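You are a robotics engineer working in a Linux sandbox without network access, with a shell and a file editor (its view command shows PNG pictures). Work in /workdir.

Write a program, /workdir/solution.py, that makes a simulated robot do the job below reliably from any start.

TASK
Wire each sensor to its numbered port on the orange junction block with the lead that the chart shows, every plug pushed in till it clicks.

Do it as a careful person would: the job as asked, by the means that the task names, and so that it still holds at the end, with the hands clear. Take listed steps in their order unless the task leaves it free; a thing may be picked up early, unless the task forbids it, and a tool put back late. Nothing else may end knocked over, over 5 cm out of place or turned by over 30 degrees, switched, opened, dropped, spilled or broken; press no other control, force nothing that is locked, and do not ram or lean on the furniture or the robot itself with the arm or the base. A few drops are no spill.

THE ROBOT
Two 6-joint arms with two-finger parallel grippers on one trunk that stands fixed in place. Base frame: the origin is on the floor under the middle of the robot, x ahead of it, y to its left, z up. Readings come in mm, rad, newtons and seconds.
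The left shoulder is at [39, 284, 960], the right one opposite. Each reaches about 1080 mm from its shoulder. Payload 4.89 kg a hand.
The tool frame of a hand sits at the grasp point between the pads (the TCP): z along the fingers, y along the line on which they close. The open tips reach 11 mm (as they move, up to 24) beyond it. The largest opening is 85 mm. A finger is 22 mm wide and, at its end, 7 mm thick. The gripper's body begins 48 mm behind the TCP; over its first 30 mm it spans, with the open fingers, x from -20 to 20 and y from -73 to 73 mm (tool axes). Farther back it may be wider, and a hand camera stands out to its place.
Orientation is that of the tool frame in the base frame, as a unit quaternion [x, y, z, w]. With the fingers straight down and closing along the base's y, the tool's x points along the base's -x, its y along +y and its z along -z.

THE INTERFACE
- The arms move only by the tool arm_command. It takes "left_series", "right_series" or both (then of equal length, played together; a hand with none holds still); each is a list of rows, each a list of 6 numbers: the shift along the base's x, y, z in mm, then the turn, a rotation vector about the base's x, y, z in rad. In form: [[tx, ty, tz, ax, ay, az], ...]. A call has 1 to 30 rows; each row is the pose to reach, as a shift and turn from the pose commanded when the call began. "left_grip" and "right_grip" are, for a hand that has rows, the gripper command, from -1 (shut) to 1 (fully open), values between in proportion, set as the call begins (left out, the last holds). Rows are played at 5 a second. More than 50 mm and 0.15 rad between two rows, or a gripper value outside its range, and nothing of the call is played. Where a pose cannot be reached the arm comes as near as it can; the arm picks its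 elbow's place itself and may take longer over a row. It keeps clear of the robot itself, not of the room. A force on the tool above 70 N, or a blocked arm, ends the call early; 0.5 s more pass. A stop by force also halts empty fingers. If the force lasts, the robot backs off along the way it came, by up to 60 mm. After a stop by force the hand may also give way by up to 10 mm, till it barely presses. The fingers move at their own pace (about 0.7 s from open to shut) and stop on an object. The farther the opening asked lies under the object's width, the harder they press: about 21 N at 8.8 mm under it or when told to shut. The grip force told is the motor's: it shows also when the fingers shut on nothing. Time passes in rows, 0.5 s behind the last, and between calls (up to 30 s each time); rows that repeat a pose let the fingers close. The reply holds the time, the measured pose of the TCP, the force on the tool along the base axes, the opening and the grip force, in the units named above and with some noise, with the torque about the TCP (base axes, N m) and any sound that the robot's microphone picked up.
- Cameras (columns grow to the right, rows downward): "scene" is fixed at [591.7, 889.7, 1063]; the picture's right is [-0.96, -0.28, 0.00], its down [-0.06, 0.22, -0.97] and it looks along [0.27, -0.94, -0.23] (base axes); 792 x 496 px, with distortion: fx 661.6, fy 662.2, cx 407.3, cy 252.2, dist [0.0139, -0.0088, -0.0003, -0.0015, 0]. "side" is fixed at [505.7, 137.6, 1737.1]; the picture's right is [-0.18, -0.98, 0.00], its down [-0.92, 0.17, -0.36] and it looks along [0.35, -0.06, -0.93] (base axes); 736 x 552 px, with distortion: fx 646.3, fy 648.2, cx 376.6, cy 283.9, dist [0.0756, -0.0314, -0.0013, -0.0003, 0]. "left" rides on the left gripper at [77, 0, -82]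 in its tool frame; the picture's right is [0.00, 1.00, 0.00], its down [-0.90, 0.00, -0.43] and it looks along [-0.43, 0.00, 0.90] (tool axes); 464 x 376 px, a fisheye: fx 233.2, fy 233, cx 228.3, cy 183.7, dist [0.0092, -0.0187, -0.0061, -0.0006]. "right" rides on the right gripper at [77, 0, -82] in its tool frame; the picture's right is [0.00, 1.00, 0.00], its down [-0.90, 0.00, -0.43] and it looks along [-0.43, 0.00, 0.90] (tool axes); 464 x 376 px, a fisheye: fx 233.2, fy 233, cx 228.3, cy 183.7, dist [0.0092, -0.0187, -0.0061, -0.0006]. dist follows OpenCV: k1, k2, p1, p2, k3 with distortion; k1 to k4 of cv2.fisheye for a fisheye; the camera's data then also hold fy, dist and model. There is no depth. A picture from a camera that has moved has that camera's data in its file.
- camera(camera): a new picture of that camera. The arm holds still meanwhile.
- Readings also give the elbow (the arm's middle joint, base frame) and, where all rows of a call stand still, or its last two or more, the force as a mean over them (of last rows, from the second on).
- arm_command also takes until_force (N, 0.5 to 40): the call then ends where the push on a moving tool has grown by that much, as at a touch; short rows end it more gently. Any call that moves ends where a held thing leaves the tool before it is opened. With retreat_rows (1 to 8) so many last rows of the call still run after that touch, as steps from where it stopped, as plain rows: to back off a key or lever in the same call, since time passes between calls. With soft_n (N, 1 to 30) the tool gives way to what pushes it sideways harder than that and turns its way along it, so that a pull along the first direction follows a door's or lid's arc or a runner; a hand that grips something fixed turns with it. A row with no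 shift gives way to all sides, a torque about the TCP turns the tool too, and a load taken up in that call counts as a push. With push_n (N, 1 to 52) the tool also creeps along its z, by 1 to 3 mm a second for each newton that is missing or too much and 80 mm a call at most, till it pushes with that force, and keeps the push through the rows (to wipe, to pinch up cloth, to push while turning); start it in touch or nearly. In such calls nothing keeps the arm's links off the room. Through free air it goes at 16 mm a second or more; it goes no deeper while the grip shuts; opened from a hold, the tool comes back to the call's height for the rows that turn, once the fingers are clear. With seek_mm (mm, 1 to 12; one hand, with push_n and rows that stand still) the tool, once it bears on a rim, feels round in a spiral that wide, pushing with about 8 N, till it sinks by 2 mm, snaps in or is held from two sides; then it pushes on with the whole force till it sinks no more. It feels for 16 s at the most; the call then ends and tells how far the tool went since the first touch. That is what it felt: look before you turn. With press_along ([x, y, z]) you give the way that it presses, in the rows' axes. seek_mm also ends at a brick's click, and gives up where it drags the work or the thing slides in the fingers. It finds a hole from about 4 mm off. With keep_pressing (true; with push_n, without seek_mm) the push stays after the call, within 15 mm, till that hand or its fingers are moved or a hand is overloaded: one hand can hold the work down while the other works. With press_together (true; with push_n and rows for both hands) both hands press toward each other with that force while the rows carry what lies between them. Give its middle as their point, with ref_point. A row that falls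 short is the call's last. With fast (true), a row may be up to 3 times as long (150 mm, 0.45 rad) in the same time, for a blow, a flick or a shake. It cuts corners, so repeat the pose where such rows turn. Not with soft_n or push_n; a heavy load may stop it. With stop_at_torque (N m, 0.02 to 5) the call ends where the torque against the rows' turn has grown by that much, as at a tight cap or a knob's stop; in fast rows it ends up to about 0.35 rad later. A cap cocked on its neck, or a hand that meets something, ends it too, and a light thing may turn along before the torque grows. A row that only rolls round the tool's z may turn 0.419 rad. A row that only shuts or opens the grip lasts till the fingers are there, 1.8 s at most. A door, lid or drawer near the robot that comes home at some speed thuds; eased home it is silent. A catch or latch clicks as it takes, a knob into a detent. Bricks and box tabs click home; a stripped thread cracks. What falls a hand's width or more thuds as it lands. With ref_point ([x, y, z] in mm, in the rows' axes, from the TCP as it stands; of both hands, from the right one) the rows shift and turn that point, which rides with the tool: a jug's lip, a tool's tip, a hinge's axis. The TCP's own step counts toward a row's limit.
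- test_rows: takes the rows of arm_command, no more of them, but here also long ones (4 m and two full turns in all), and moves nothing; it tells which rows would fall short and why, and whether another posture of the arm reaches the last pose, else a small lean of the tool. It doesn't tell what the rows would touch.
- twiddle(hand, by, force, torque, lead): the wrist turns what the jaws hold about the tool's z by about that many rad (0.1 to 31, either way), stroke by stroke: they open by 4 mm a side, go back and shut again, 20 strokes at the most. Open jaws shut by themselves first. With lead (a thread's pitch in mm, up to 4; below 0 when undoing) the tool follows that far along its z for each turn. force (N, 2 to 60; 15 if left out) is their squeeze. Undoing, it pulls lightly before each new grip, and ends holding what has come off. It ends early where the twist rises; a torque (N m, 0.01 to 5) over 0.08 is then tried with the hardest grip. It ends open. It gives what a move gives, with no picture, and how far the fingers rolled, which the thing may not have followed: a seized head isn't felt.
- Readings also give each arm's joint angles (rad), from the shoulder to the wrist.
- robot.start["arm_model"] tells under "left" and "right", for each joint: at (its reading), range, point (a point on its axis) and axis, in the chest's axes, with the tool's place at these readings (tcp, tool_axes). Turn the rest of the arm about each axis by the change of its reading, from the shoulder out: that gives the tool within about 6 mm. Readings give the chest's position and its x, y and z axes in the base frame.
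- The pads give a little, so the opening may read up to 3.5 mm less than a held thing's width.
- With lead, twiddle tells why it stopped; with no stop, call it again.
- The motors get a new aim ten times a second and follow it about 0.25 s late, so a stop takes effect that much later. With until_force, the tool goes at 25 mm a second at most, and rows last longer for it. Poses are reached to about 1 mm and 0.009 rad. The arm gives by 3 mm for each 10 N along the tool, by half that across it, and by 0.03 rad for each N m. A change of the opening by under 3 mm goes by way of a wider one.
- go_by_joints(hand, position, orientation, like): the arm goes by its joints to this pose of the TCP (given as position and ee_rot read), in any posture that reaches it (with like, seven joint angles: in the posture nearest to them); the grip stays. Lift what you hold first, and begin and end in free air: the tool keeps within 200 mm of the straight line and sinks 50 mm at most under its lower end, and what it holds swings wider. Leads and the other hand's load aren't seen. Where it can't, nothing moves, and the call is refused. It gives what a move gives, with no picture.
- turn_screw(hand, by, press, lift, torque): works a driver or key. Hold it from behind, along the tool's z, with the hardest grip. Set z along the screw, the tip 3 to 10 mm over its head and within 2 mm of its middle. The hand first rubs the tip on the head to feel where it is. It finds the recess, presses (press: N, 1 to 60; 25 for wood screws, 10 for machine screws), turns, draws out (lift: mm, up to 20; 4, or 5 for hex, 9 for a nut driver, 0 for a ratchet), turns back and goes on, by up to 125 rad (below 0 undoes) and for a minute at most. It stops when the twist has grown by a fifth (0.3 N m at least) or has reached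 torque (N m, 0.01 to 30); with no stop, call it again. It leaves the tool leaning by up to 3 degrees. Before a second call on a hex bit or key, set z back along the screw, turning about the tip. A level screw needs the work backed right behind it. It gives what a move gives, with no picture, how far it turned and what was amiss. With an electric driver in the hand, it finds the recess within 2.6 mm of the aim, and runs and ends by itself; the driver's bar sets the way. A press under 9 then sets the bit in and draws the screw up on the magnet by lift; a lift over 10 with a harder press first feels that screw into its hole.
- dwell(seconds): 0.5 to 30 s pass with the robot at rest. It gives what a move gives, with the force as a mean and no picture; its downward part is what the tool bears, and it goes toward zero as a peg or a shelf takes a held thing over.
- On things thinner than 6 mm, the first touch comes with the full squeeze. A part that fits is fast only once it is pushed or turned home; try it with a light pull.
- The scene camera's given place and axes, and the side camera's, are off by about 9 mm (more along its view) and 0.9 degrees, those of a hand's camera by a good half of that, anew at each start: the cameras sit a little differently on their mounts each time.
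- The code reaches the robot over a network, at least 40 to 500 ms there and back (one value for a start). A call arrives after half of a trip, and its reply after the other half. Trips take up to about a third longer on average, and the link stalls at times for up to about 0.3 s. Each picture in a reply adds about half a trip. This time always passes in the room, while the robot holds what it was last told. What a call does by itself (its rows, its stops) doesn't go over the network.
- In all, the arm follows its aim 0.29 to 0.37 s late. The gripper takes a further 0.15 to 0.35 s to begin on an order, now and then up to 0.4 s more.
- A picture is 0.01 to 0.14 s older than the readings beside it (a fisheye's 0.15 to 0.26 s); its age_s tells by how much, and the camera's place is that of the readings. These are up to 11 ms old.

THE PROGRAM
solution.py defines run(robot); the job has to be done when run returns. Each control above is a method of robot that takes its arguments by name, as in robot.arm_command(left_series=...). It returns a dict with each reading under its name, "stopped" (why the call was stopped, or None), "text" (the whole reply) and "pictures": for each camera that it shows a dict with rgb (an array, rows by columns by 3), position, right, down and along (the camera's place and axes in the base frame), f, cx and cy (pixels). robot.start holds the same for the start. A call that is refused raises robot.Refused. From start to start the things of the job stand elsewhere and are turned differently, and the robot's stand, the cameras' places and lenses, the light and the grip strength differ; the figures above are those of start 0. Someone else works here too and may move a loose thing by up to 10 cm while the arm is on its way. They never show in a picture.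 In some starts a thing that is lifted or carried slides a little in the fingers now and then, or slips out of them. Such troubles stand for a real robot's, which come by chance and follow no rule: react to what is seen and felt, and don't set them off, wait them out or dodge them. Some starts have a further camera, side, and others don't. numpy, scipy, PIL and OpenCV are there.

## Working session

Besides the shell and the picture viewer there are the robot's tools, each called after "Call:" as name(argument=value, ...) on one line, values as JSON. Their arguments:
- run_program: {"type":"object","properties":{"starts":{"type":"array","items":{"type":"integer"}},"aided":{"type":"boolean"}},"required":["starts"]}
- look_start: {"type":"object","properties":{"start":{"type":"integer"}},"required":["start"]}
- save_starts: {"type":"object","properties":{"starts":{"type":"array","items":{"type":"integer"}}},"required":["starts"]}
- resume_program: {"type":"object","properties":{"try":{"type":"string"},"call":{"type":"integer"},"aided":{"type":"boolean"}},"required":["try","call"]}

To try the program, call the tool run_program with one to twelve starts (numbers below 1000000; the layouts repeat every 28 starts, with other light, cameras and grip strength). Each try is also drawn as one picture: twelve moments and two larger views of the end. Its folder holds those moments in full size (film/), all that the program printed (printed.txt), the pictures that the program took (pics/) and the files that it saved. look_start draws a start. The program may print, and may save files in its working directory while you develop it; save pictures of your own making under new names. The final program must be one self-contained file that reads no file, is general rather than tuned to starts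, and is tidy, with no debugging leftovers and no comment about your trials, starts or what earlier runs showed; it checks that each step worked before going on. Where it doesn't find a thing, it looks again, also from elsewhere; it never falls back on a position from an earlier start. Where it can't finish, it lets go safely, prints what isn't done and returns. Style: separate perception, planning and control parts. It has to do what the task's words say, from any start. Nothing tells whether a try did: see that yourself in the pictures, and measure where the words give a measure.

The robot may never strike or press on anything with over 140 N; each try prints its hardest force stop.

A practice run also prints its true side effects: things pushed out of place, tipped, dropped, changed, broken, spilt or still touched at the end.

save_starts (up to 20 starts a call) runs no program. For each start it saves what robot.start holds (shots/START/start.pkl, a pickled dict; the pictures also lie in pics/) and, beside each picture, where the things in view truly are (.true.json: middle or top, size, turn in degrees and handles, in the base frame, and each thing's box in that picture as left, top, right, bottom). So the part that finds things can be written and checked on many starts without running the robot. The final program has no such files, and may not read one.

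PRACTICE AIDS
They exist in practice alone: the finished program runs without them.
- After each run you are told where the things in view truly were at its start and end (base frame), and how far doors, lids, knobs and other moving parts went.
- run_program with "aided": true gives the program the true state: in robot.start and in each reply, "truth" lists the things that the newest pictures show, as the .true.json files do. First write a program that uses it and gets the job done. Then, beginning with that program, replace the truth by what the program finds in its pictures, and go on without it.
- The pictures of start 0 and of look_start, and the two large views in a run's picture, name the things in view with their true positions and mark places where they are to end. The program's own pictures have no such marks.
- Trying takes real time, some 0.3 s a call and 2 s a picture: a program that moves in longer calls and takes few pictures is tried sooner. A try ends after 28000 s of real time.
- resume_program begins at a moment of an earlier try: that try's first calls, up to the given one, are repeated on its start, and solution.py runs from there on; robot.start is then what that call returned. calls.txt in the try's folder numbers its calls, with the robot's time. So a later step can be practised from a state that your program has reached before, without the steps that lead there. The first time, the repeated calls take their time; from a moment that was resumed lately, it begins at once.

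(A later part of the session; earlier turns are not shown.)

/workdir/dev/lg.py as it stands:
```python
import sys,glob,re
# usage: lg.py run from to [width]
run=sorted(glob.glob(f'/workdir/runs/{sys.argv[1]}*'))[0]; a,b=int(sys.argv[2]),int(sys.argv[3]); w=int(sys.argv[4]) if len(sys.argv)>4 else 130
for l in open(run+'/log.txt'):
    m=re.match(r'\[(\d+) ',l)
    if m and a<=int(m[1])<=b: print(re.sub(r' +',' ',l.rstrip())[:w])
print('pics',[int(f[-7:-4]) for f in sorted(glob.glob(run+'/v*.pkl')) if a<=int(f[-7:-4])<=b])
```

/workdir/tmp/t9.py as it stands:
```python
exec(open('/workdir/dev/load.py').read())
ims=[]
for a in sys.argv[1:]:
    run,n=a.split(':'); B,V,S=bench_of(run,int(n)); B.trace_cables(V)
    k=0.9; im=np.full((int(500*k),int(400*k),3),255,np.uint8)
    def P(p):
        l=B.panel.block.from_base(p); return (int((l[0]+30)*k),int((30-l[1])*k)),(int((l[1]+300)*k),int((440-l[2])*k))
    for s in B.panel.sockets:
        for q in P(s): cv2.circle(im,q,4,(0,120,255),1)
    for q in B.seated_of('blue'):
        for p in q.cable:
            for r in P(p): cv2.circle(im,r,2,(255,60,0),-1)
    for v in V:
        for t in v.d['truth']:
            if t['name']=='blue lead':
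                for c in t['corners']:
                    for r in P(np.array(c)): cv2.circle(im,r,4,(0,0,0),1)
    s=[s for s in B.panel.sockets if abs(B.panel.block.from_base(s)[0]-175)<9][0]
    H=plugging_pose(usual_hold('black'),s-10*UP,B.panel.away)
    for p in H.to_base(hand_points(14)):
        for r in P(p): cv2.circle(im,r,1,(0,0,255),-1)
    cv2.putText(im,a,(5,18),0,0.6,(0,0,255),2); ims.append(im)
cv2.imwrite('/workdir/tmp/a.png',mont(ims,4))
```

Call:
run_program(starts=[0,2,4,7,8,10,11,12,13], aided=true)

```text
start 0: the program ran to its end; ended at 2139 s after 701 calls; force stops 0; side effects: none; picture: runs/016_start0/film.png
truly, at the start (base frame, mm): yellow lead middle [986.0, 301.0, 743.0]; yellow plug middle [974.0, 156.0, 747.0], turned -178.0 degrees; yellow plug middle [1019.0, 160.0, 747.0], turned -177.0 degrees; green lead middle [868.0, -322.0, 743.0]; green plug middle [879.0, -177.0, 747.0], turned 165.0 degrees; green plug middle [923.0, -187.0, 747.0], turned 165.0 degrees; black lead middle [922.0, 400.0, 743.0]; black plug middle [913.0, 256.0, 747.0], turned -177.0 degrees; black plug middle [957.0, 260.0, 747.0], turned -176.0 degrees; blue lead middle [921.0, -10.0, 743.0]; blue plug middle [873.0, 127.0, 747.0], turned -172.0 degrees; blue plug middle [918.0, 135.0, 747.0], turned -172.0 degrees; purple lead middle [1012.0, -200.0, 743.0]; purple plug middle [974.0, -64.0, 747.0], turned -172.0 degrees; purple plug middle [1012.0, -54.0, 747.0], turned -168.0 degrees
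truly, at the end (base frame, mm): yellow lead middle [876.0, 235.0, 810.0]; yellow plug middle [800.0, 320.0, 797.0], turned 180.0 degrees; yellow plug middle [800.0, 140.0, 797.0], turned -127.0 degrees; green lead middle [871.0, 163.0, 818.0]; green plug middle [801.0, 60.0, 797.0], turned 135.0 degrees; green plug middle [800.0, 255.0, 797.0], turned 0.0 degrees; black lead middle [870.0, 45.0, 823.0]; black plug middle [800.0, 180.0, 797.0], turned 134.0 degrees; black plug middle [801.0, -94.0, 798.0], turned 173.0 degrees; blue lead middle [722.0, -122.0, 808.0]; blue plug middle [799.0, -160.0, 797.0], turned 0.0 degrees; blue plug middle [800.0, -20.0, 797.0], turned -46.0 degrees; purple lead middle [858.0, -69.0, 860.0]; purple plug middle [800.0, -225.0, 797.0], turned 0.0 degrees; purple plug middle [800.0, 100.0, 797.0], turned -45.0 degrees; wiring chart middle [1183.0, -47.0, 873.0], turned -102.0 degrees
Trying again: the left hand was held up.
Not wired: []

start 2: the program ran to its end; ended at 2476 s after 754 calls; force stops 1, the hardest at 70 N; side effects: none; picture: runs/016_start2/film.png
truly, at the start (base frame, mm): yellow lead middle [909.0, 123.0, 743.0]; yellow plug middle [908.0, -22.0, 747.0], turned -148.0 degrees; yellow plug middle [944.0, 4.0, 747.0], turned -146.0 degrees; green lead middle [852.0, -381.0, 743.0]; green plug middle [834.0, -237.0, 747.0], turned 175.0 degrees; green plug middle [879.0, -238.0, 747.0], turned 175.0 degrees; black lead middle [831.0, 328.0, 743.0]; black plug middle [844.0, 183.0, 747.0], turned -168.0 degrees; black plug middle [887.0, 194.0, 747.0], turned -170.0 degrees; blue lead middle [851.0, -121.0, 743.0]; blue plug middle [815.0, 15.0, 747.0], turned -173.0 degrees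; blue plug middle [860.0, 22.0, 747.0], turned -173.0 degrees; purple lead middle [953.0, -243.0, 743.0]; purple plug middle [905.0, -106.0, 747.0], turned -171.0 degrees; purple plug middle [949.0, -98.0, 747.0], turned -172.0 degrees
truly, at the end (base frame, mm): yellow lead middle [833.0, 113.0, 829.0]; yellow plug middle [750.0, 220.0, 797.0], turned -180.0 degrees; yellow plug middle [750.0, 40.0, 797.0], turned -174.0 degrees; green lead middle [828.0, 26.0, 828.0]; green plug middle [750.0, -40.0, 797.0], turned 43.0 degrees; green plug middle [751.0, 155.0, 797.0], turned -1.0 degrees; black lead middle [809.0, -48.0, 830.0]; black plug middle [750.0, 80.0, 797.0], turned 91.0 degrees; black plug middle [750.0, -195.0, 797.0], turned -165.0 degrees; blue lead middle [673.0, -204.0, 835.0]; blue plug middle [749.0, -260.0, 797.0], turned 1.0 degrees; blue plug middle [750.0, -120.0, 797.0], turned -46.0 degrees; purple lead middle [808.0, -168.0, 855.0]; purple plug middle [749.0, -325.0, 797.0], turned 14.0 degrees; purple plug middle [750.0, 0.0, 797.0], turned -44.0 degrees; wiring chart middle [1096.0, -141.0, 873.0], turned -92.0 degrees
Trying again: the blue plug sits badly in the fingers.
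Trying again: the fingers met something beside the blue plug.
Not wired: []

start 4: the program ran to its end; ended at 2318 s after 750 calls; force stops 0; side effects: none; picture: runs/016_start4/film.png
truly, at the start (base frame, mm): yellow lead middle [1000.0, 225.0, 743.0]; yellow plug middle [947.0, 89.0, 747.0], turned 166.0 degrees; yellow plug middle [991.0, 80.0, 747.0], turned 166.0 degrees; green lead middle [880.0, -323.0, 743.0]; green plug middle [887.0, -178.0, 747.0], turned 167.0 degrees; green plug middle [931.0, -187.0, 747.0], turned 167.0 degrees; black lead middle [936.0, 419.0, 743.0]; black plug middle [910.0, 276.0, 747.0], turned 177.0 degrees; black plug middle [955.0, 275.0, 747.0], turned 177.0 degrees; blue lead middle [874.0, 42.0, 743.0]; blue plug middle [886.0, 188.0, 747.0], turned 157.0 degrees; blue plug middle [928.0, 172.0, 747.0], turned 158.0 degrees; purple lead middle [1004.0, -211.0, 743.0]; purple plug middle [971.0, -70.0, 747.0], turned -178.0 degrees; purple plug middle [1016.0, -66.0, 747.0], turned -178.0 degrees
truly, at the end (base frame, mm): yellow lead middle [884.0, 237.0, 842.0]; yellow plug middle [800.0, 320.0, 797.0], turned -179.0 degrees; yellow plug middle [800.0, 140.0, 797.0], turned -128.0 degrees; green lead middle [884.0, 157.0, 841.0]; green plug middle [800.0, 59.0, 797.0], turned 48.0 degrees; green plug middle [800.0, 254.0, 797.0], turned 0.0 degrees; black lead middle [849.0, 29.0, 795.0]; black plug middle [800.0, 179.0, 797.0], turned 89.0 degrees; black plug middle [800.0, -95.0, 797.0], turned 158.0 degrees; blue lead middle [721.0, -111.0, 814.0]; blue plug middle [800.0, -160.0, 797.0], turned 2.0 degrees; blue plug middle [800.0, -20.0, 797.0], turned -45.0 degrees; purple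 lead middle [858.0, -69.0, 836.0]; purple plug middle [800.0, -225.0, 797.0], turned -1.0 degrees; purple plug middle [800.0, 100.0, 797.0], turned -1.0 degrees
Trying again: the lead has slipped out of the left hand.
Trying again: the lead has slipped out of the right hand.
Trying again: the fingers met something beside the green plug.
Not wired: []

start 7: the program ran to its end; ended at 1908 s after 669 calls; force stops 0; side effects: none; picture: runs/016_start7/film.png
truly, at the start (base frame, mm): yellow lead middle [988.0, 283.0, 743.0]; yellow plug middle [914.0, 158.0, 747.0], turned 157.0 degrees; yellow plug middle [955.0, 142.0, 747.0], turned 156.0 degrees; green lead middle [899.0, -415.0, 743.0]; green plug middle [842.0, -281.0, 747.0], turned -167.0 degrees; green plug middle [884.0, -270.0, 747.0], turned -170.0 degrees; black lead middle [828.0, 289.0, 743.0]; black plug middle [825.0, 144.0, 747.0], turned -174.0 degrees; black plug middle [869.0, 150.0, 747.0], turned -174.0 degrees; blue lead middle [844.0, -137.0, 743.0]; blue plug middle [863.0, 8.0, 747.0], turned 156.0 degrees; blue plug middle [905.0, -9.0, 747.0], turned 156.0 degrees; purple lead middle [930.0, -233.0, 743.0]; purple plug middle [917.0, -88.0, 747.0], turned 174.0 degrees; purple plug middle [962.0, -91.0, 747.0], turned 174.0 degrees
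truly, at the end (base frame, mm): yellow lead middle [834.0, 143.0, 846.0]; yellow plug middle [750.0, 220.0, 797.0], turned -179.0 degrees; yellow plug middle [750.0, 40.0, 797.0], turned -128.0 degrees; green lead middle [835.0, 57.0, 849.0]; green plug middle [750.0, -40.0, 797.0], turned 45.0 degrees; green plug middle [750.0, 155.0, 797.0], turned -3.0 degrees; black lead middle [818.0, -60.0, 833.0]; black plug middle [750.0, 80.0, 797.0], turned 90.0 degrees; black plug middle [750.0, -195.0, 797.0], turned 173.0 degrees; blue lead middle [674.0, -221.0, 814.0]; blue plug middle [749.0, -260.0, 797.0], turned -1.0 degrees; blue plug middle [750.0, -120.0, 797.0], turned -91.0 degrees; purple lead middle [809.0, -167.0, 858.0]; purple plug middle [750.0, -325.0, 797.0], turned 0.0 degrees; purple plug middle [750.0, 0.0, 797.0], turned -45.0 degrees; wiring chart middle [1131.0, 28.0, 873.0], turned -80.0 degrees
Trying again: the fingers met something beside the green plug.
Trying again: the lead has slipped out of the right hand.
Not wired: []

start 8: the program ran to its end; ended at 3204 s after 969 calls; force stops 0; side effects: none; picture: runs/016_start8/film.png
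truly, at the start (base frame, mm): yellow lead middle [942.0, 31.0, 748.0]; yellow plug middle [999.0, -102.0, 747.0], turned -150.0 degrees; yellow plug middle [1036.0, -77.0, 747.0], turned -152.0 degrees; green lead middle [880.0, -482.0, 743.0]; green plug middle [863.0, -338.0, 747.0], turned 176.0 degrees; green plug middle [908.0, -339.0, 747.0], turned 176.0 degrees; black lead middle [963.0, 237.0, 743.0]; black plug middle [905.0, 104.0, 747.0], turned 163.0 degrees; black plug middle [949.0, 93.0, 747.0], turned 164.0 degrees; blue lead middle [922.0, -173.0, 743.0]; blue plug middle [872.0, -40.0, 747.0], turned -166.0 degrees; blue plug middle [915.0, -27.0, 747.0], turned -166.0 degrees; purple lead middle [1043.0, -401.0, 743.0]; purple plug middle [971.0, -275.0, 747.0], turned -161.0 degrees; purple plug middle [1014.0, -259.0, 747.0], turned -161.0 degrees
truly, at the end (base frame, mm): yellow lead middle [799.0, 82.0, 819.0]; yellow plug middle [801.0, -10.0, 797.0], turned -120.0 degrees; yellow plug middle [800.0, 170.0, 797.0], turned 46.0 degrees; green lead middle [877.0, 10.0, 814.0]; green plug middle [800.0, -90.0, 797.0], turned 54.0 degrees; green plug middle [800.0, 105.0, 797.0], turned 0.0 degrees; black lead middle [800.0, -68.0, 829.0]; black plug middle [802.0, 30.0, 799.0], turned 0.0 degrees; black plug middle [800.0, -244.0, 798.0], turned 159.0 degrees; blue lead middle [731.0, -267.0, 826.0]; blue plug middle [800.0, -310.0, 797.0], turned 0.0 degrees; blue plug middle [800.0, -170.0, 797.0], turned -45.0 degrees; purple lead middle [860.0, -218.0, 857.0]; purple plug middle [800.0, -375.0, 797.0], turned 8.0 degrees; purple plug middle [800.0, -50.0, 797.0], turned -45.0 degrees
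Trying again: the fingers stopped 0.1 mm apart at the black lead.
Trying again: the fingers stopped 0.0 mm apart at the black lead.
Trying again: the fingers stopped 0.2 mm apart at the black lead.
Trying again: the fingers met something beside the yellow plug.
Not wired: []

start 10: the program ran to its end; ended at 3509 s after 1073 calls; force stops 0; side effects: none; picture: runs/016_start10/film.png
truly, at the start (base frame, mm): yellow lead middle [973.0, 290.0, 743.0]; yellow plug middle [961.0, 143.0, 747.0], turned -167.0 degrees; yellow plug middle [1005.0, 155.0, 747.0], turned -166.0 degrees; green lead middle [934.0, -297.0, 743.0]; green plug middle [894.0, -158.0, 747.0], turned -175.0 degrees; green plug middle [938.0, -152.0, 747.0], turned -175.0 degrees; black lead middle [938.0, 429.0, 743.0]; black plug middle [879.0, 297.0, 747.0], turned 163.0 degrees; black plug middle [922.0, 285.0, 747.0], turned 163.0 degrees; blue lead middle [884.0, 13.0, 743.0]; blue plug middle [864.0, 156.0, 747.0], turned 177.0 degrees; blue plug middle [909.0, 155.0, 747.0], turned 177.0 degrees; purple lead middle [984.0, -204.0, 743.0]; purple plug middle [948.0, -63.0, 747.0], turned -179.0 degrees; purple plug middle [993.0, -61.0, 747.0], turned -177.0 degrees
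truly, at the end (base frame, mm): yellow lead middle [884.0, 230.0, 846.0]; yellow plug middle [800.0, 320.0, 797.0], turned -180.0 degrees; yellow plug middle [800.0, 140.0, 797.0], turned -128.0 degrees; green lead middle [880.0, 128.0, 845.0]; green plug middle [800.0, 60.0, 797.0], turned 46.0 degrees; green plug middle [800.0, 255.0, 797.0], turned -1.0 degrees; black lead middle [861.0, 53.0, 842.0]; black plug middle [800.0, 180.0, 797.0], turned 92.0 degrees; black plug middle [800.0, -95.0, 797.0], turned -179.0 degrees; blue lead middle [794.0, -56.0, 834.0]; blue plug middle [800.0, -20.0, 797.0], turned 46.0 degrees; blue plug middle [800.0, -160.0, 797.0], turned 136.0 degrees; purple lead middle [858.0, -69.0, 861.0]; purple plug middle [800.0, -225.0, 797.0], turned 0.0 degrees; purple plug middle [800.0, 100.0, 796.0], turned -45.0 degrees; wiring chart middle [1147.0, 114.0, 873.0], turned -92.0 degrees
Trying again: the blue plug is not where it was.
Trying again: the fingers stopped 18.6 mm apart at the blue lead.
Trying again: the right hand was held up.
Not wired: []

start 11: the program ran to its end; ended at 1859 s after 651 calls; force stops 0; side effects: none; picture: runs/016_start11/film.png
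truly, at the start (base frame, mm): yellow lead middle [972.0, 240.0, 743.0]; yellow plug middle [926.0, 103.0, 747.0], turned 169.0 degrees; yellow plug middle [971.0, 95.0, 747.0], turned 169.0 degrees; green lead middle [832.0, -381.0, 743.0]; green plug middle [848.0, -237.0, 747.0], turned 163.0 degrees; green plug middle [892.0, -249.0, 747.0], turned 163.0 degrees; black lead middle [829.0, 341.0, 743.0]; black plug middle [852.0, 198.0, 747.0], turned -163.0 degrees; black plug middle [895.0, 212.0, 747.0], turned -163.0 degrees; blue lead middle [861.0, -136.0, 743.0]; blue plug middle [899.0, 0.0, 747.0], turned 160.0 degrees; blue plug middle [942.0, -14.0, 747.0], turned 160.0 degrees; purple lead middle [925.0, -317.0, 743.0]; purple plug middle [926.0, -172.0, 747.0], turned 169.0 degrees; purple plug middle [971.0, -180.0, 747.0], turned 169.0 degrees
truly, at the end (base frame, mm): yellow lead middle [832.0, 191.0, 830.0]; yellow plug middle [751.0, 270.0, 797.0], turned -180.0 degrees; yellow plug middle [750.0, 90.0, 797.0], turned -120.0 degrees; green lead middle [828.0, 78.0, 838.0]; green plug middle [749.0, 9.0, 797.0], turned 45.0 degrees; green plug middle [750.0, 205.0, 797.0], turned -1.0 degrees; black lead middle [805.0, 1.0, 838.0]; black plug middle [750.0, 130.0, 797.0], turned 89.0 degrees; black plug middle [750.0, -145.0, 797.0], turned 158.0 degrees; blue lead middle [666.0, -161.0, 814.0]; blue plug middle [749.0, -210.0, 797.0], turned 0.0 degrees; blue plug middle [750.0, -70.0, 797.0], turned -135.0 degrees; purple lead middle [809.0, -120.0, 854.0]; purple plug middle [750.0, -275.0, 797.0], turned 0.0 degrees; purple plug middle [750.0, 50.0, 796.0], turned -44.0 degrees; wiring chart middle [1100.0, -76.0, 873.0], turned -90.0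 degrees
Trying again: the lead has slipped out of the left hand.
Not wired: []

start 12: the program ran to its end; ended at 2267 s after 758 calls; force stops 0; side effects: none; picture: runs/016_start12/film.png
truly, at the start (base frame, mm): yellow lead middle [955.0, 91.0, 748.0]; yellow plug middle [977.0, -51.0, 747.0], turned -166.0 degrees; yellow plug middle [1020.0, -37.0, 747.0], turned -166.0 degrees; green lead middle [848.0, -456.0, 744.0]; green plug middle [885.0, -317.0, 747.0], turned 153.0 degrees; green plug middle [926.0, -336.0, 747.0], turned 151.0 degrees; black lead middle [985.0, 238.0, 743.0]; black plug middle [889.0, 129.0, 747.0], turned 144.0 degrees; black plug middle [927.0, 105.0, 747.0], turned 146.0 degrees; blue lead middle [890.0, -164.0, 743.0]; blue plug middle [885.0, -19.0, 747.0], turned 171.0 degrees; blue plug middle [930.0, -25.0, 747.0], turned 171.0 degrees; purple lead middle [956.0, -381.0, 743.0]; purple plug middle [959.0, -236.0, 747.0], turned 168.0 degrees; purple plug middle [1003.0, -244.0, 747.0], turned 168.0 degrees
truly, at the end (base frame, mm): yellow lead middle [723.0, 92.0, 826.0]; yellow plug middle [800.0, 170.0, 797.0], turned 180.0 degrees; yellow plug middle [800.0, -10.0, 797.0], turned 180.0 degrees; green lead middle [884.0, 5.0, 854.0]; green plug middle [799.0, -91.0, 797.0], turned 47.0 degrees; green plug middle [800.0, 105.0, 797.0], turned -1.0 degrees; black lead middle [852.0, -109.0, 814.0]; black plug middle [800.0, -245.0, 796.0], turned -8.0 degrees; black plug middle [800.0, 30.0, 797.0], turned -127.0 degrees; blue lead middle [726.0, -279.0, 812.0]; blue plug middle [799.0, -310.0, 797.0], turned 2.0 degrees; blue plug middle [800.0, -171.0, 797.0], turned -90.0 degrees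; purple lead middle [857.0, -221.0, 860.0]; purple plug middle [800.0, -375.0, 797.0], turned 0.0 degrees; purple plug middle [800.0, -51.0, 797.0], turned -45.0 degrees
Trying again: the fingers met something beside the black plug.
Not wired: []

start 13: the program ran to its end; ended at 2207 s after 695 calls; force stops 0; side effects: none; picture: runs/016_start13/film.png
truly, at the start (base frame, mm): yellow lead middle [951.0, 165.0, 743.0]; yellow plug middle [925.0, 22.0, 747.0], turned 177.0 degrees; yellow plug middle [970.0, 21.0, 747.0], turned 177.0 degrees; green lead middle [927.0, -398.0, 743.0]; green plug middle [849.0, -276.0, 747.0], turned -163.0 degrees; green plug middle [891.0, -258.0, 747.0], turned -159.0 degrees; black lead middle [859.0, 311.0, 743.0]; black plug middle [818.0, 172.0, 747.0], turned 171.0 degrees; black plug middle [862.0, 166.0, 747.0], turned 171.0 degrees; blue lead middle [856.0, -156.0, 743.0]; blue plug middle [830.0, -38.0, 747.0], turned -152.0 degrees; blue plug middle [870.0, -16.0, 747.0], turned -152.0 degrees; purple lead middle [949.0, -233.0, 743.0]; purple plug middle [908.0, -94.0, 747.0], turned -174.0 degrees; purple plug middle [953.0, -88.0, 747.0], turned -174.0 degrees
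truly, at the end (base frame, mm): yellow lead middle [835.0, 139.0, 843.0]; yellow plug middle [750.0, 220.0, 797.0], turned 180.0 degrees; yellow plug middle [750.0, 40.0, 797.0], turned -127.0 degrees; green lead middle [838.0, 55.0, 842.0]; green plug middle [751.0, -40.0, 797.0], turned 45.0 degrees; green plug middle [750.0, 155.0, 797.0], turned -1.0 degrees; black lead middle [817.0, -62.0, 825.0]; black plug middle [750.0, 80.0, 797.0], turned 91.0 degrees; black plug middle [750.0, -195.0, 797.0], turned 160.0 degrees; blue lead middle [694.0, -211.0, 813.0]; blue plug middle [750.0, -121.0, 797.0], turned 0.0 degrees; blue plug middle [750.0, -260.0, 797.0], turned 0.0 degrees; purple lead middle [808.0, -168.0, 860.0]; purple plug middle [750.0, -325.0, 797.0], turned 0.0 degrees; purple plug middle [750.0, 0.0, 797.0], turned -45.0 degrees
Not wired: []
```

```bash
cd /workdir && python3 dev/sum.py 016 | grep -v "p45 y[06] ok$"
```

```text
== 016_start0
30 r blu(-47,73,0;100)0.75 PLUG 240 c2.2@33 p55 y6 ok
135 r blu(240,0,50;-180)0.00 FLIP  c2.4@255 p126 y0
175 l bla(-181,156,0;-83)0.68 PLUG 175 c2.3@33 p45 y0 nudge ok
235 l bla(-128,77,0;96)0.74 PLUG -100 c1.2@33 p55 y0 ok
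451 l gre(155,66,0;-94)0.69 PLUG 20 c5.2@33 p45 y11 TUG467[0.,-1,-1.,] TUG469[0.,0,-1] TUG471[0,0,-2] (-40,145,0;-50) TUG474[-0,-0,-1.,] TUG476[-0,-0,-1] TUG480[-0,-2,-1] <481 left hand was held up.> THUD482
501 l gre(88,68,0;-133)0.61 LAY 20 c5.1@175 p89 y0 (-60,145,0;-70)
538 l gre(-67,117,0;-126)0.68 PLUG 20 c4.2@33 p45 y23 ok
592 r pur(143,173,0;101)0.71 PLUG 305 c1.5@33 p45 y17 ok
645 r pur(85,218,0;77)0.65 PLUG -20 c1.5@33 p45 y17 ok real 1854 cpu 134 <701 Not wired: []>
== 016_start2
83 r blu(-47,120,0;101)0.72 PLUG 100 c1.3@29 p55 y0 (80,100,0;70) <117 blue plug sits badly in the fingers.>
144 r blu(-69,111,0;95)0.74 PLUG 100 c1.5@33 p45 y0 nudge <155 fingers met something beside the blue plug>
182 l blu(-68,105,0;92)0.73 LAY 100 c1.5@33 p89 y0 nudge (40,100,7;71)
272 r blu(240,0,50;-180)0.00 FLIP  c1.6@255 p89 y0 TUG292[1,0,0]
322 l bla(-216,137,0;-77)0.63 PLUG 175 c1.9@33 p45 y0 nudge ok
430 l yel(4,148,0;-62)0.61 PLUG -240 c2.3@38 p45 y11 ok
701 r pur(72,202,0;77)0.61 PLUG -20 c0.0@33 p45 y0 ok real 1984 cpu 168 <754 Not wired: []>
== 016_start4
86 l blu(-75,127,0;83)0.66 PLUG 100 c1.0@33 p45 y11 ok
139 r blu(240,-0,50;-180)0.00 FLIP  c2.4@255 p126 y0
454 l gre(157,70,0;-94)0.63 PLUG 20 c4.7@33 p45 y6 TUG465[-0,0,0.,] <465 lead has slipped out of the left hand.>
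488 r gre(146,55,0;-103)0.52 LAY 20 c2.7@39 p106 y0 (120,115,7;-70) TUG498[0,0,0] <498 lead has slipped out of the right hand.>
522 r gre(156,50,0;-106)0.49 LAY 20 c3.2@33 p89 y0 nudge <530 fingers met something beside the green plu>
552 r gre(152,53,0;-107)0.56 LAY 20 c3.2@39 p106 y0 (120,115,7;-70)
641 r pur(150,171,0;94)0.71 PLUG 305 c1.0@33 p45 y11 ok
694 r pur(113,223,0;73)0.68 PLUG -20 c1.0@33 p45 y11 ok real 1960 cpu 187 <750 Not wired: []>
== 016_start7
137 r blu(240,0,50;-180)0.00 FLIP  c2.4@255 p126 y0
388 r gre(251,134,0;102)0.77 PLUG -174 c1.5@33 p45 y0 nudge <398 fingers met something beside the green plu>
531 r pur(69,167,0;87)0.68 PLUG 305 c0.0@33 p45 y0 TUG541[0,-0,-0] <541 lead has slipped out of the right hand.>
618 r pur(63,208,0;76)0.66 PLUG -20 c0.0@33 p45 y0 ok real 1679 cpu 130 <669 Not wired: []>
== 016_start8
148 r blu(240,-0,51;-180)0.00 FLIP  c2.0@255 p106 y0 TUG170[1,0,0.,] TUG183[0,0,-2.,]
209 l bla(-164,149,1;-102)0.48 LAY 175 c3.0@71 p89 y0 (-220,175,10;-70)
302 r bla(-146,97,0;165)0.77 LAY -100 c6.9@215 p89 y0 (20,115,0;91) TUG320[0,0,-0]
353 r bla(175,-0,50;-180)0.00 LAY -100 c7.6@287 p89 y0 <360 fingers stopped 0.1 mm apart at the black >
383 r bla(175,-0,50;-180)0.00 LAY -100 c8.8@327 p89 y0 <390 fingers stopped 0.0 mm apart at the black > THUD412
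414 r bla(175,-0,50;-180)0.00 LAY -100 c8.8@327 p89 y0 <421 fingers stopped 0.2 mm apart at the black >
439 r bla(377,32,0;-141)0.58 LAY -100 c4.4@17 p126 y6 (20,100,11;73) TUG465[-0,-1,-1.,] TUG475[1,-1,-2]
497 l bla(22,16,40;-134)0.64 PLUG -100 c3.3@33 p45 y23 seek ok
551 r gre(270,107,0;88)0.70 PLUG -176 c3.5@29 p45 y0 nudge ok
612 r gre(187,147,0;-88)0.66 PLUG 20 c2.9@38 p45 y23 ok
666 r yel(245,120,0;-38)0.65 PLUG -241 c1.1@33 p55 y0 ok
732 r yel(98,40,14;-62)0.47 PLUG -60 c5.6@29 p55 y26 <741 fingers met something beside the yellow pl>
768 r yel(-241,0,51;-180)0.00 LAY -60 c3.7@111 p72 y0 (60,115,0;-70)
861 r pur(206,171,0;112)0.75 PLUG 305 c2.0@33 p45 y23 ok
914 r pur(126,219,0;73)0.73 PLUG -20 c0.0@33 p45 y0 ok real 2859 cpu 334 <969 Not wired: []>
== 016_start10
30 l blu(-76,64,0;90)0.65 LAY 241 c3.0@33 p89 y0 (-0,115,0;50)
118 r blu(-49,139,0;87)0.69 PLUG 101 c3.2@33 p45 y11 ok
170 r blu(241,-0,51;-180)0.00 FLIP  c3.3@255 p106 y0 TUG179[-1,1,-1] TUG182[-1.,1,-0] TUG188[-0,0,0]
211 r blu(101,-0,51;-180)0.00 PRESS  c0.0@33 p45 y0 TUG223[1,0,2]
260 r blu(241,-0,51;-180)0.00 FLIP  c4.7@255 p126 y0 TUG268[-1,1.,0] TUG271[-1,1,-0] TUG277[-2,2,-4] TUG285[-0,-0,-0] TUG290[0,4,-3] POP291 TUG294[0,0,-3] TUG297[-0,-2.,-5] TUG299[-0,-0,-6] TUG302[-0,-1,-7] TUG304[-0,-0,-6] TUG307[-0,-1,-8] POP309 THUD322
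385 r blu(190,-94,0;-152)0.78 PLUG 101 c4.3@29 p55 y0 <391 blue plug is not where it was.>
417 r blu(241,-0,51;-180)0.00 LAY 101 c6.7@191 p106 y15 (140,70,0;110)
461 r blu(272,-25,16;135)0.67 PLUG 101 c3.8@33 p45 y33 <470 fingers stopped 18.6 mm apart at the blue > TUG473[0,0,0]short
501 r blu(270,-30,17;131)0.70 PLUG 101 c3.8@33 p45 y33 TUG512[-2,-0,0] TUG514[-4,-1,1] TUG516[-3,0.,-0] (80,115,0;50) TUG518[-4,-0,1] TUG520[-3,-0,0] TUG522[-3,-1,0] <523 right hand was held up.>
543 r blu(266,-36,16;124)0.77 LAY 101 c3.7@127 p89 y0 (120,100,6;-90)
585 r blu(89,117,0;107)0.75 PLUG 101 c2.7@33 p64 y11 ok
692 l bla(-137,69,0;92)0.73 PLUG -100 c2.8@33 p55 y0 ok
850 r gre(233,139,0;97)0.70 PLUG -175 c1.9@29 p45 y0 nudge ok
910 l gre(167,65,0;-95)0.62 PLUG 20 c6.5@38 p45 y11 ok
1016 r pur(121,204,0;78)0.68 PLUG -20 c0.5@33 p45 y6 ok real 2698 cpu 341 <1073 Not wired: []>
== 016_start11
137 r blu(240,0,51;-180)0.00 FLIP  c3.3@279 p89 y0
291 l yel(-73,176,0;-100)0.66 PLUG -241 c0.0@33 p45 y0 TUG301[0,-0,0] <301 lead has slipped out of the left hand.>
427 r gre(279,142,0;75)0.69 PLUG -175 c1.5@33 p45 y0 nudge ok
595 r pur(150,239,0;66)0.63 PLUG -19 c4.3@38 p55 y0 nudge ok real 1649 cpu 119 <651 Not wired: []>
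== 016_start12
148 r blu(239,-0,50;-180)0.00 FLIP  c2.4@255 p126 y0
193 l bla(-176,127,0;-123)0.49 LAY 175 c4.6@135 p126 y0 (-300,70,0;-30)
336 l yel(-240,-0,50;-180)0.00 FLIP  c2.0@239 p106 y0 TUG355[1,0,0]
385 l bla(-297,63,0;-35)0.54 PLUG 175 c2.8@33 p45 y0 nudge <396 fingers met something beside the black plu>
533 r gre(266,126,0;66)0.70 PLUG -175 c1.9@33 p45 y0 nudge ok
702 r pur(132,226,0;70)0.63 PLUG -20 c0.0@33 p45 y0 ok real 1979 cpu 189 <758 Not wired: []>
== 016_start13
133 r blu(241,-0,50;-180)0.00 FLIP  c2.4@255 p126 y0
281 r bla(175,0,50;-180)0.00 PRESS  c0.0@33 p45 y0
474 r bla(175,0,50;-180)0.00 PRESS  c0.0@33 p45 y0
664 r bla(175,0,50;-180)0.00 PRESS  c0.0@33 p45 y0 real 1791 cpu 135 <695 Not wired: []>
```

```bash
cd /workdir && python3 dev/lg.py 016_start2 83 156 230 | grep -v survey; python3 dev/lg.py 016_start2 272 300 130 | grep -v survey; grep -i "force\|stop" runs/016_start2/calls.txt | head -5; sed -n 112,134p runs/016_start2/calls.txt | tr '\n' ';'; grep -h -A4 "grip.*NUDGE" runs/016_start*/log.txt | grep -v "^--" | cut -c1-100 | tr -s ' ' | awk '/grip/{printf "\n"} {printf "%s ", $0}' | sed 's/\[[0-9]* [0-9]*s\]//g; s/landed//g' | cut -c1-250
```

```text
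[83 224s] STEP right blu(-47,120,0;101)0.72 PLUG IN 100 cost 1.3 at 29 open 26 pitch 55 yaw 0 roll 0
[87 248s] close 0.85 blu(-47,120,0;101)0.74 err [-0.3 -0.2 -0.2] tilt 90/90 ang 0
[89 253s] close 0.96 blu(-47,120,0;100)0.79 err [-0.4 -0.1 -0.2] tilt 90/90 ang 0
[90 255s] grip cost 1.3 at 29 open 26 pitch 55 yaw 0 roll 0
[91 258s] landed [0.5 0.21 0.05] [0.5 0.6 0. ]
[92 259s] gap 14.4 0.0 [-0.54 -0.69 1.44]
[105 309s] held 0.02 dtip [0.77 0.44 0.12] dang 4.7 prior err [ -0.7 139.7 72.1] tilt 0/0 ang 2 seen err [ 2.3 140.1 72.1] tilt 5/0 ang 7 F [-0.4 0.7 -0.4]
[110 329s] lay blu(80,100,0;70)0.00 err [ -11.6 -149. 0.8] tilt 90/90 ang 24
[117 360s] PRINT Trying again: the blue plug sits badly in the fingers.
[144 446s] STEP right blu(-69,111,0;95)0.74 PLUG IN 100 cost 1.5 at 33 open 26 pitch 45 yaw 0 roll -0 NUDGE
[149 475s] close 0.87 blu(-69,111,0;95)0.76 err [-0.5 -0.3 0.8] tilt 90/90 ang 1
[151 479s] close 0.92 blu(-69,110,0;95)0.79 err [-0.7 -0.3 0.8] tilt 90/90 ang 1
[152 482s] grip cost 1.5 at 33 open 26 pitch 45 yaw 0 roll -0 NUDGE
[153 484s] landed [-0.86 0.3 -1.13] [ 0. -0.4 0.6]
[154 486s] landed [-0.09 -0.38 1.07] [-0.1 0. 1.4]
[155 488s] landed [ 0.61 -0.98 6.87] [ 0.1 0.5 -0.3]
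[155 488s] PRINT Trying again: the fingers met something beside the blue plug.
pics [83, 87, 89, 104, 105, 131, 132, 134, 135, 137, 138, 140, 141, 143, 144, 149, 151]
[272 859s] STEP right blu(240,0,50;-180)0.00 FLIP cost 1.6 at 255 open 26 pitch 89 yaw 0 roll -0
[277 884s] grip cost 1.6 at 255 open 26 pitch 89 yaw 0 roll -0
[278 886s] landed [ 0.61 -0.56 -0.58] [-0.8 0.4 -0.7]
[279 888s] gap 2.9 28.7 [-0.15 0.18 0.16]
[292 950s] TUG stopped in row 20 (r [1.7 0.3 0.4] [ 562. -269.2 801.1]
pics [272, 293, 294]
112 339.6 s arm_command;113 344.6 s arm_command;114 349.6 s arm_command;115 354.6 s arm_command;116 357.4 s arm_command;117 360.0 s arm_command;118 361.9 s arm_command;119 367.1 s arm_command;120 372.1 s arm_command;121 377.2 s arm_command;122 382.4 s arm_command;123 387.3 s arm_command;124 392.4 s arm_command;125 397.4 s arm_command;126 402.5 s arm_command;127 407.5 s arm_command;128 412.7 s arm_command;129 414.8 s arm_command;130 420.7 s arm_command;131 421.1 s camera;132 421.8 s camera;133 425.5 s arm_command;134 425.9 s camera;
 grip cost 2.3 at 33 open 20 pitch 45 yaw 0 roll -0 NUDGE   [ 0.19 -0.41 0.62] [-0.4 -0.2 0.4]   [-0.4 1.07 -0.78] [ 0.4 0.2 -0.3]   [ 0.2 -0.63 0.32] [ 0.6 -0.2 0. ]  gap 14.4 20.4 [-0.18 0.1 0.25] 
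 grip cost 1.9 at 29 open 26 pitch 45 yaw 0 roll -0 NUDGE   [-0.09 -0.02 0.15] [ 0.2 -0.1 0.5]   [ 0.35 -0.37 0.45] [0.7 0. 0.4]   [-0.25 0.63 -0.55] [0.1 0.2 0.8]  gap 14.8 34.9 [ 0.47 -0.23 1.07] 
 grip cost 1.5 at 33 open 26 pitch 45 yaw 0 roll 0 NUDGE   [-0.98 0.14 -1.46] [0. 0. 0.3]   [-0.29 -0.22 -0.06] [-0.3 0.9 -0.2]   [0.81 0.38 0.04] [ 0.4 -0.6 -0.2]  gap 14.3 24.6 [ 0.12 -0.01 0.21] 
 grip cost 3.5 at 38 open 20 pitch 45 yaw 0 roll 0 NUDGE   [-0.52 0.25 -1.06] [-0.6 -0.3 -1. ]   [ 0.17 0.01 -0.16] [0.4 0.2 0.3]   [-0.03 0.01 0.04] [ 0. 0.1 -0.4]  gap 14.9 24.8 [0.02 0.21 0.02] 
 grip cost 2.8 at 33 open 26 pitch 45 yaw 0 roll 0 NUDGE   [ 0.13 0.07 -0.13] [-0.3 -0.1 0.5]   [-0.02 -0.45 0.37] [0.9 0.4 0.2]   [-0.32 -0.45 7.47] [-0.3 -0.8 -0.8]  PRINT Trying again: the fingers met something beside the black plug. 
 grip cost 1.9 at 33 open 20 pitch 45 yaw 0 roll 0 NUDGE   [-0.17 -0.13 -0.83] [-0.1 0.2 -0.4]   [-0.18 -0.16 -0.13] [ 0.4 -0.5 -0.6]   [0.32 0.64 0.07] [ 0.4 -0.4 -0.3]  gap 14.5 19.9 [ 0.08 -0.04 0.43] 
 grip cost 1.5 at 33 open 26 pitch 45 yaw 0 roll -0 NUDGE   [-0.86 0.3 -1.13] [ 0. -0.4 0.6]   [-0.09 -0.38 1.07] [-0.1 0. 1.4]   [ 0.61 -0.98 6.87] [ 0.1 0.5 -0.3]  PRINT Trying again: the fingers met something beside the blue plug. 
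 grip cost 1.5 at 33 open 26 pitch 89 yaw 0 roll -0 NUDGE   [ 0.22 0.88 -0.12] [0.1 0.5 0.1]   [ 0.52 -1.1 0.58] [-0.6 -0.3 0.5]   [-0.08 0.7 -0.92] [-0.8 0.3 0.1]  gap 14.6 28.9 [0.49 0.05 0.86] 
 grip cost 1.9 at 33 open 20 pitch 45 yaw 1 roll 0 NUDGE   [-0.39 -0.15 0.87] [-0.9 -0.8 -0.5]   [ 0.07 0.44 -0.23] [0.3 0.5 0.2]   [ 0.07 0.44 -0.23] [ 0.4 -0.6 -0.9]  gap 14.3 28.7 [-0.09 0.02 0.12] 
 grip cost 3.2 at 33 open 26 pitch 89 yaw 0 roll 0 NUDGE   [1.21 0.55 3.79] [0.4 0.3 2.6]  PRINT Trying again: the fingers met something beside the green plug.  survey 8 pur(150,171,0;95)0.71 pur(147,216,0;95)0.68 gre(152,53,0;-107)0.56  STEP right g
 grip cost 1.5 at 33 open 26 pitch 45 yaw 0 roll -0 NUDGE   [-0.57 0.54 0.78] [ 0.6 0.1 -0.2]   [ 0.22 -0.92 0.28] [1.5 0. 0.9]   [ 1.02 -0.82 6.58] [ 0.2 -0.1 -0.8]  PRINT Trying again: the fingers met something beside the green plug. 
 grip cost 3.5 at 29 open 20 pitch 45 yaw 0 roll -0 NUDGE   [-0.13 -0.21 0.09] [ 0.7 -0.1 0.9]   [ 0.48 -0.55 -0.61] [0.4 0.7 0.6]   [-0.12 0.05 -0.01] [ 0.9 -0.2 0.5]  gap 14.6 28.9 [-0.07 -0.01 0.21] 
```

```bash
cd /workdir && python3 tmp/t9.py 016_start0:175 016_start4:180 016_start7:180 016_start12:193 && cp tmp/a.png tmp/b.png && python3 dev/cloud.py 016_start10:30 016_start10:118 016_start10:170 016_start10:260 016_start10:385 016_start10:461 016_start0:451 016_start0:501 016_start4:454 && python3 -c "
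import cv2,numpy as np
a,b=cv2.imread('/workdir/tmp/a.png'),cv2.imread('/workdir/tmp/b.png')
cv2.imwrite('/workdir/tmp/a.png',np.vstack([cv2.resize(b,(a.shape[1],b.shape[0])),a]))"; python3 dev/lg.py 016_start10 170 322 110 | grep -v "survey\|pics"
```

```text
[170 518s] STEP right blu(241,-0,51;-180)0.00 FLIP cost 3.3 at 255 open 26 pitch 106 yaw 0 roll -0
[175 542s] grip cost 3.3 at 255 open 26 pitch 106 yaw 0 roll -0
[176 544s] landed [ 0.07 -0.87 0.21] [-0.8 0.2 0.8]
[177 546s] gap 2.4 34.6 [ 0.12 0.03 -0.1 ]
[179 555s] TUG stopped in row 11 (r [-1.8 1.3 -1.4] [ 931.3 -105.4 866.9]
[182 565s] TUG stopped in row 9 (ri [-1. 1.1 -0.6] [ 907.6 -102.3 928.7]
[188 578s] TUG stopped in row 6 (ri [-0.3 0.4 0.1] [905.2 -62.6 954.8]
[211 638s] STEP right blu(101,-0,51;-180)0.00 PRESS AGAIN cost 0.0 at 33 open 24 pitch 45 yaw 0 roll 0
[216 661s] grip cost 0.0 at 33 open 24 pitch 45 yaw 0 roll 0
[217 664s] landed [-0.33 -0.06 0.35] [-0.3 0.1 0.5]
[218 667s] landed [-0.38 -0.11 0.1 ] [-0.6 -0.3 -0.3]
[219 669s] gap 14.8 34.1 [-0.13 1.7 0.08]
[223 677s] TUG stopped in row 3 (ri [1.1 0.5 2.6] [781.4 -21.3 804.8]
[260 805s] STEP right blu(241,-0,51;-180)0.00 FLIP cost 4.7 at 255 open 26 pitch 126 yaw 0 roll 15
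[265 831s] grip cost 4.7 at 255 open 26 pitch 126 yaw 0 roll 15
[266 834s] landed [-0.15 0.61 -0.57] [ 0.5 -0.1 -0.2]
[267 836s] gap 2.7 34.9 [-0.35 0.14 0.2 ]
[268 841s] TUG stopped in row 20 (r [-1.7 1. 0.4] [926. -84.9 817.8]
[271 854s] TUG stopped in row 20 (r [-1.5 1.3 -0.5] [ 905.3 -105.1 912.8]
[277 868s] TUG stopped in row 5 (ri [-2.7 2.5 -4.6] [911.6 -94.2 938.2]
[285 891s] TUG stopped in row 15 (r [-0.4 -0.4 -0.2] [ 799.3 -122.6 933.4]
[290 908s] TUG stopped in row 20 (r [ 0.4 4.5 -3.1] [ 831.4 -186.6 973.5]
[291 908s] heard pop
[294 926s] TUG stopped in row 5 (ri [ 0.5 0.5 -3.7] [ 831.4 -187.7 1049.5]
[297 931s] TUG stopped in row 16 (r [-0.9 -2. -5.7] [ 825.4 -176.8 1048. ]
[299 935s] TUG stopped in row 8 (ri [-0.4 -0.2 -6.2] [ 825.6 -177. 1047.9]
[302 943s] TUG the force grew [-0.4 -1.1 -7.2] [ 819.9 -175.8 1048.1]
[304 952s] TUG stopped in row 12 (r [-0.3 -0.8 -6.2] [ 819.7 -175.5 1048.2]
[307 955s] TUG stopped in row 6 (ri [-0.5 -1.4 -8.3] [ 820.9 -173.5 1047.4]
[309 957s] heard pop
[322 1020s] heard thud
```

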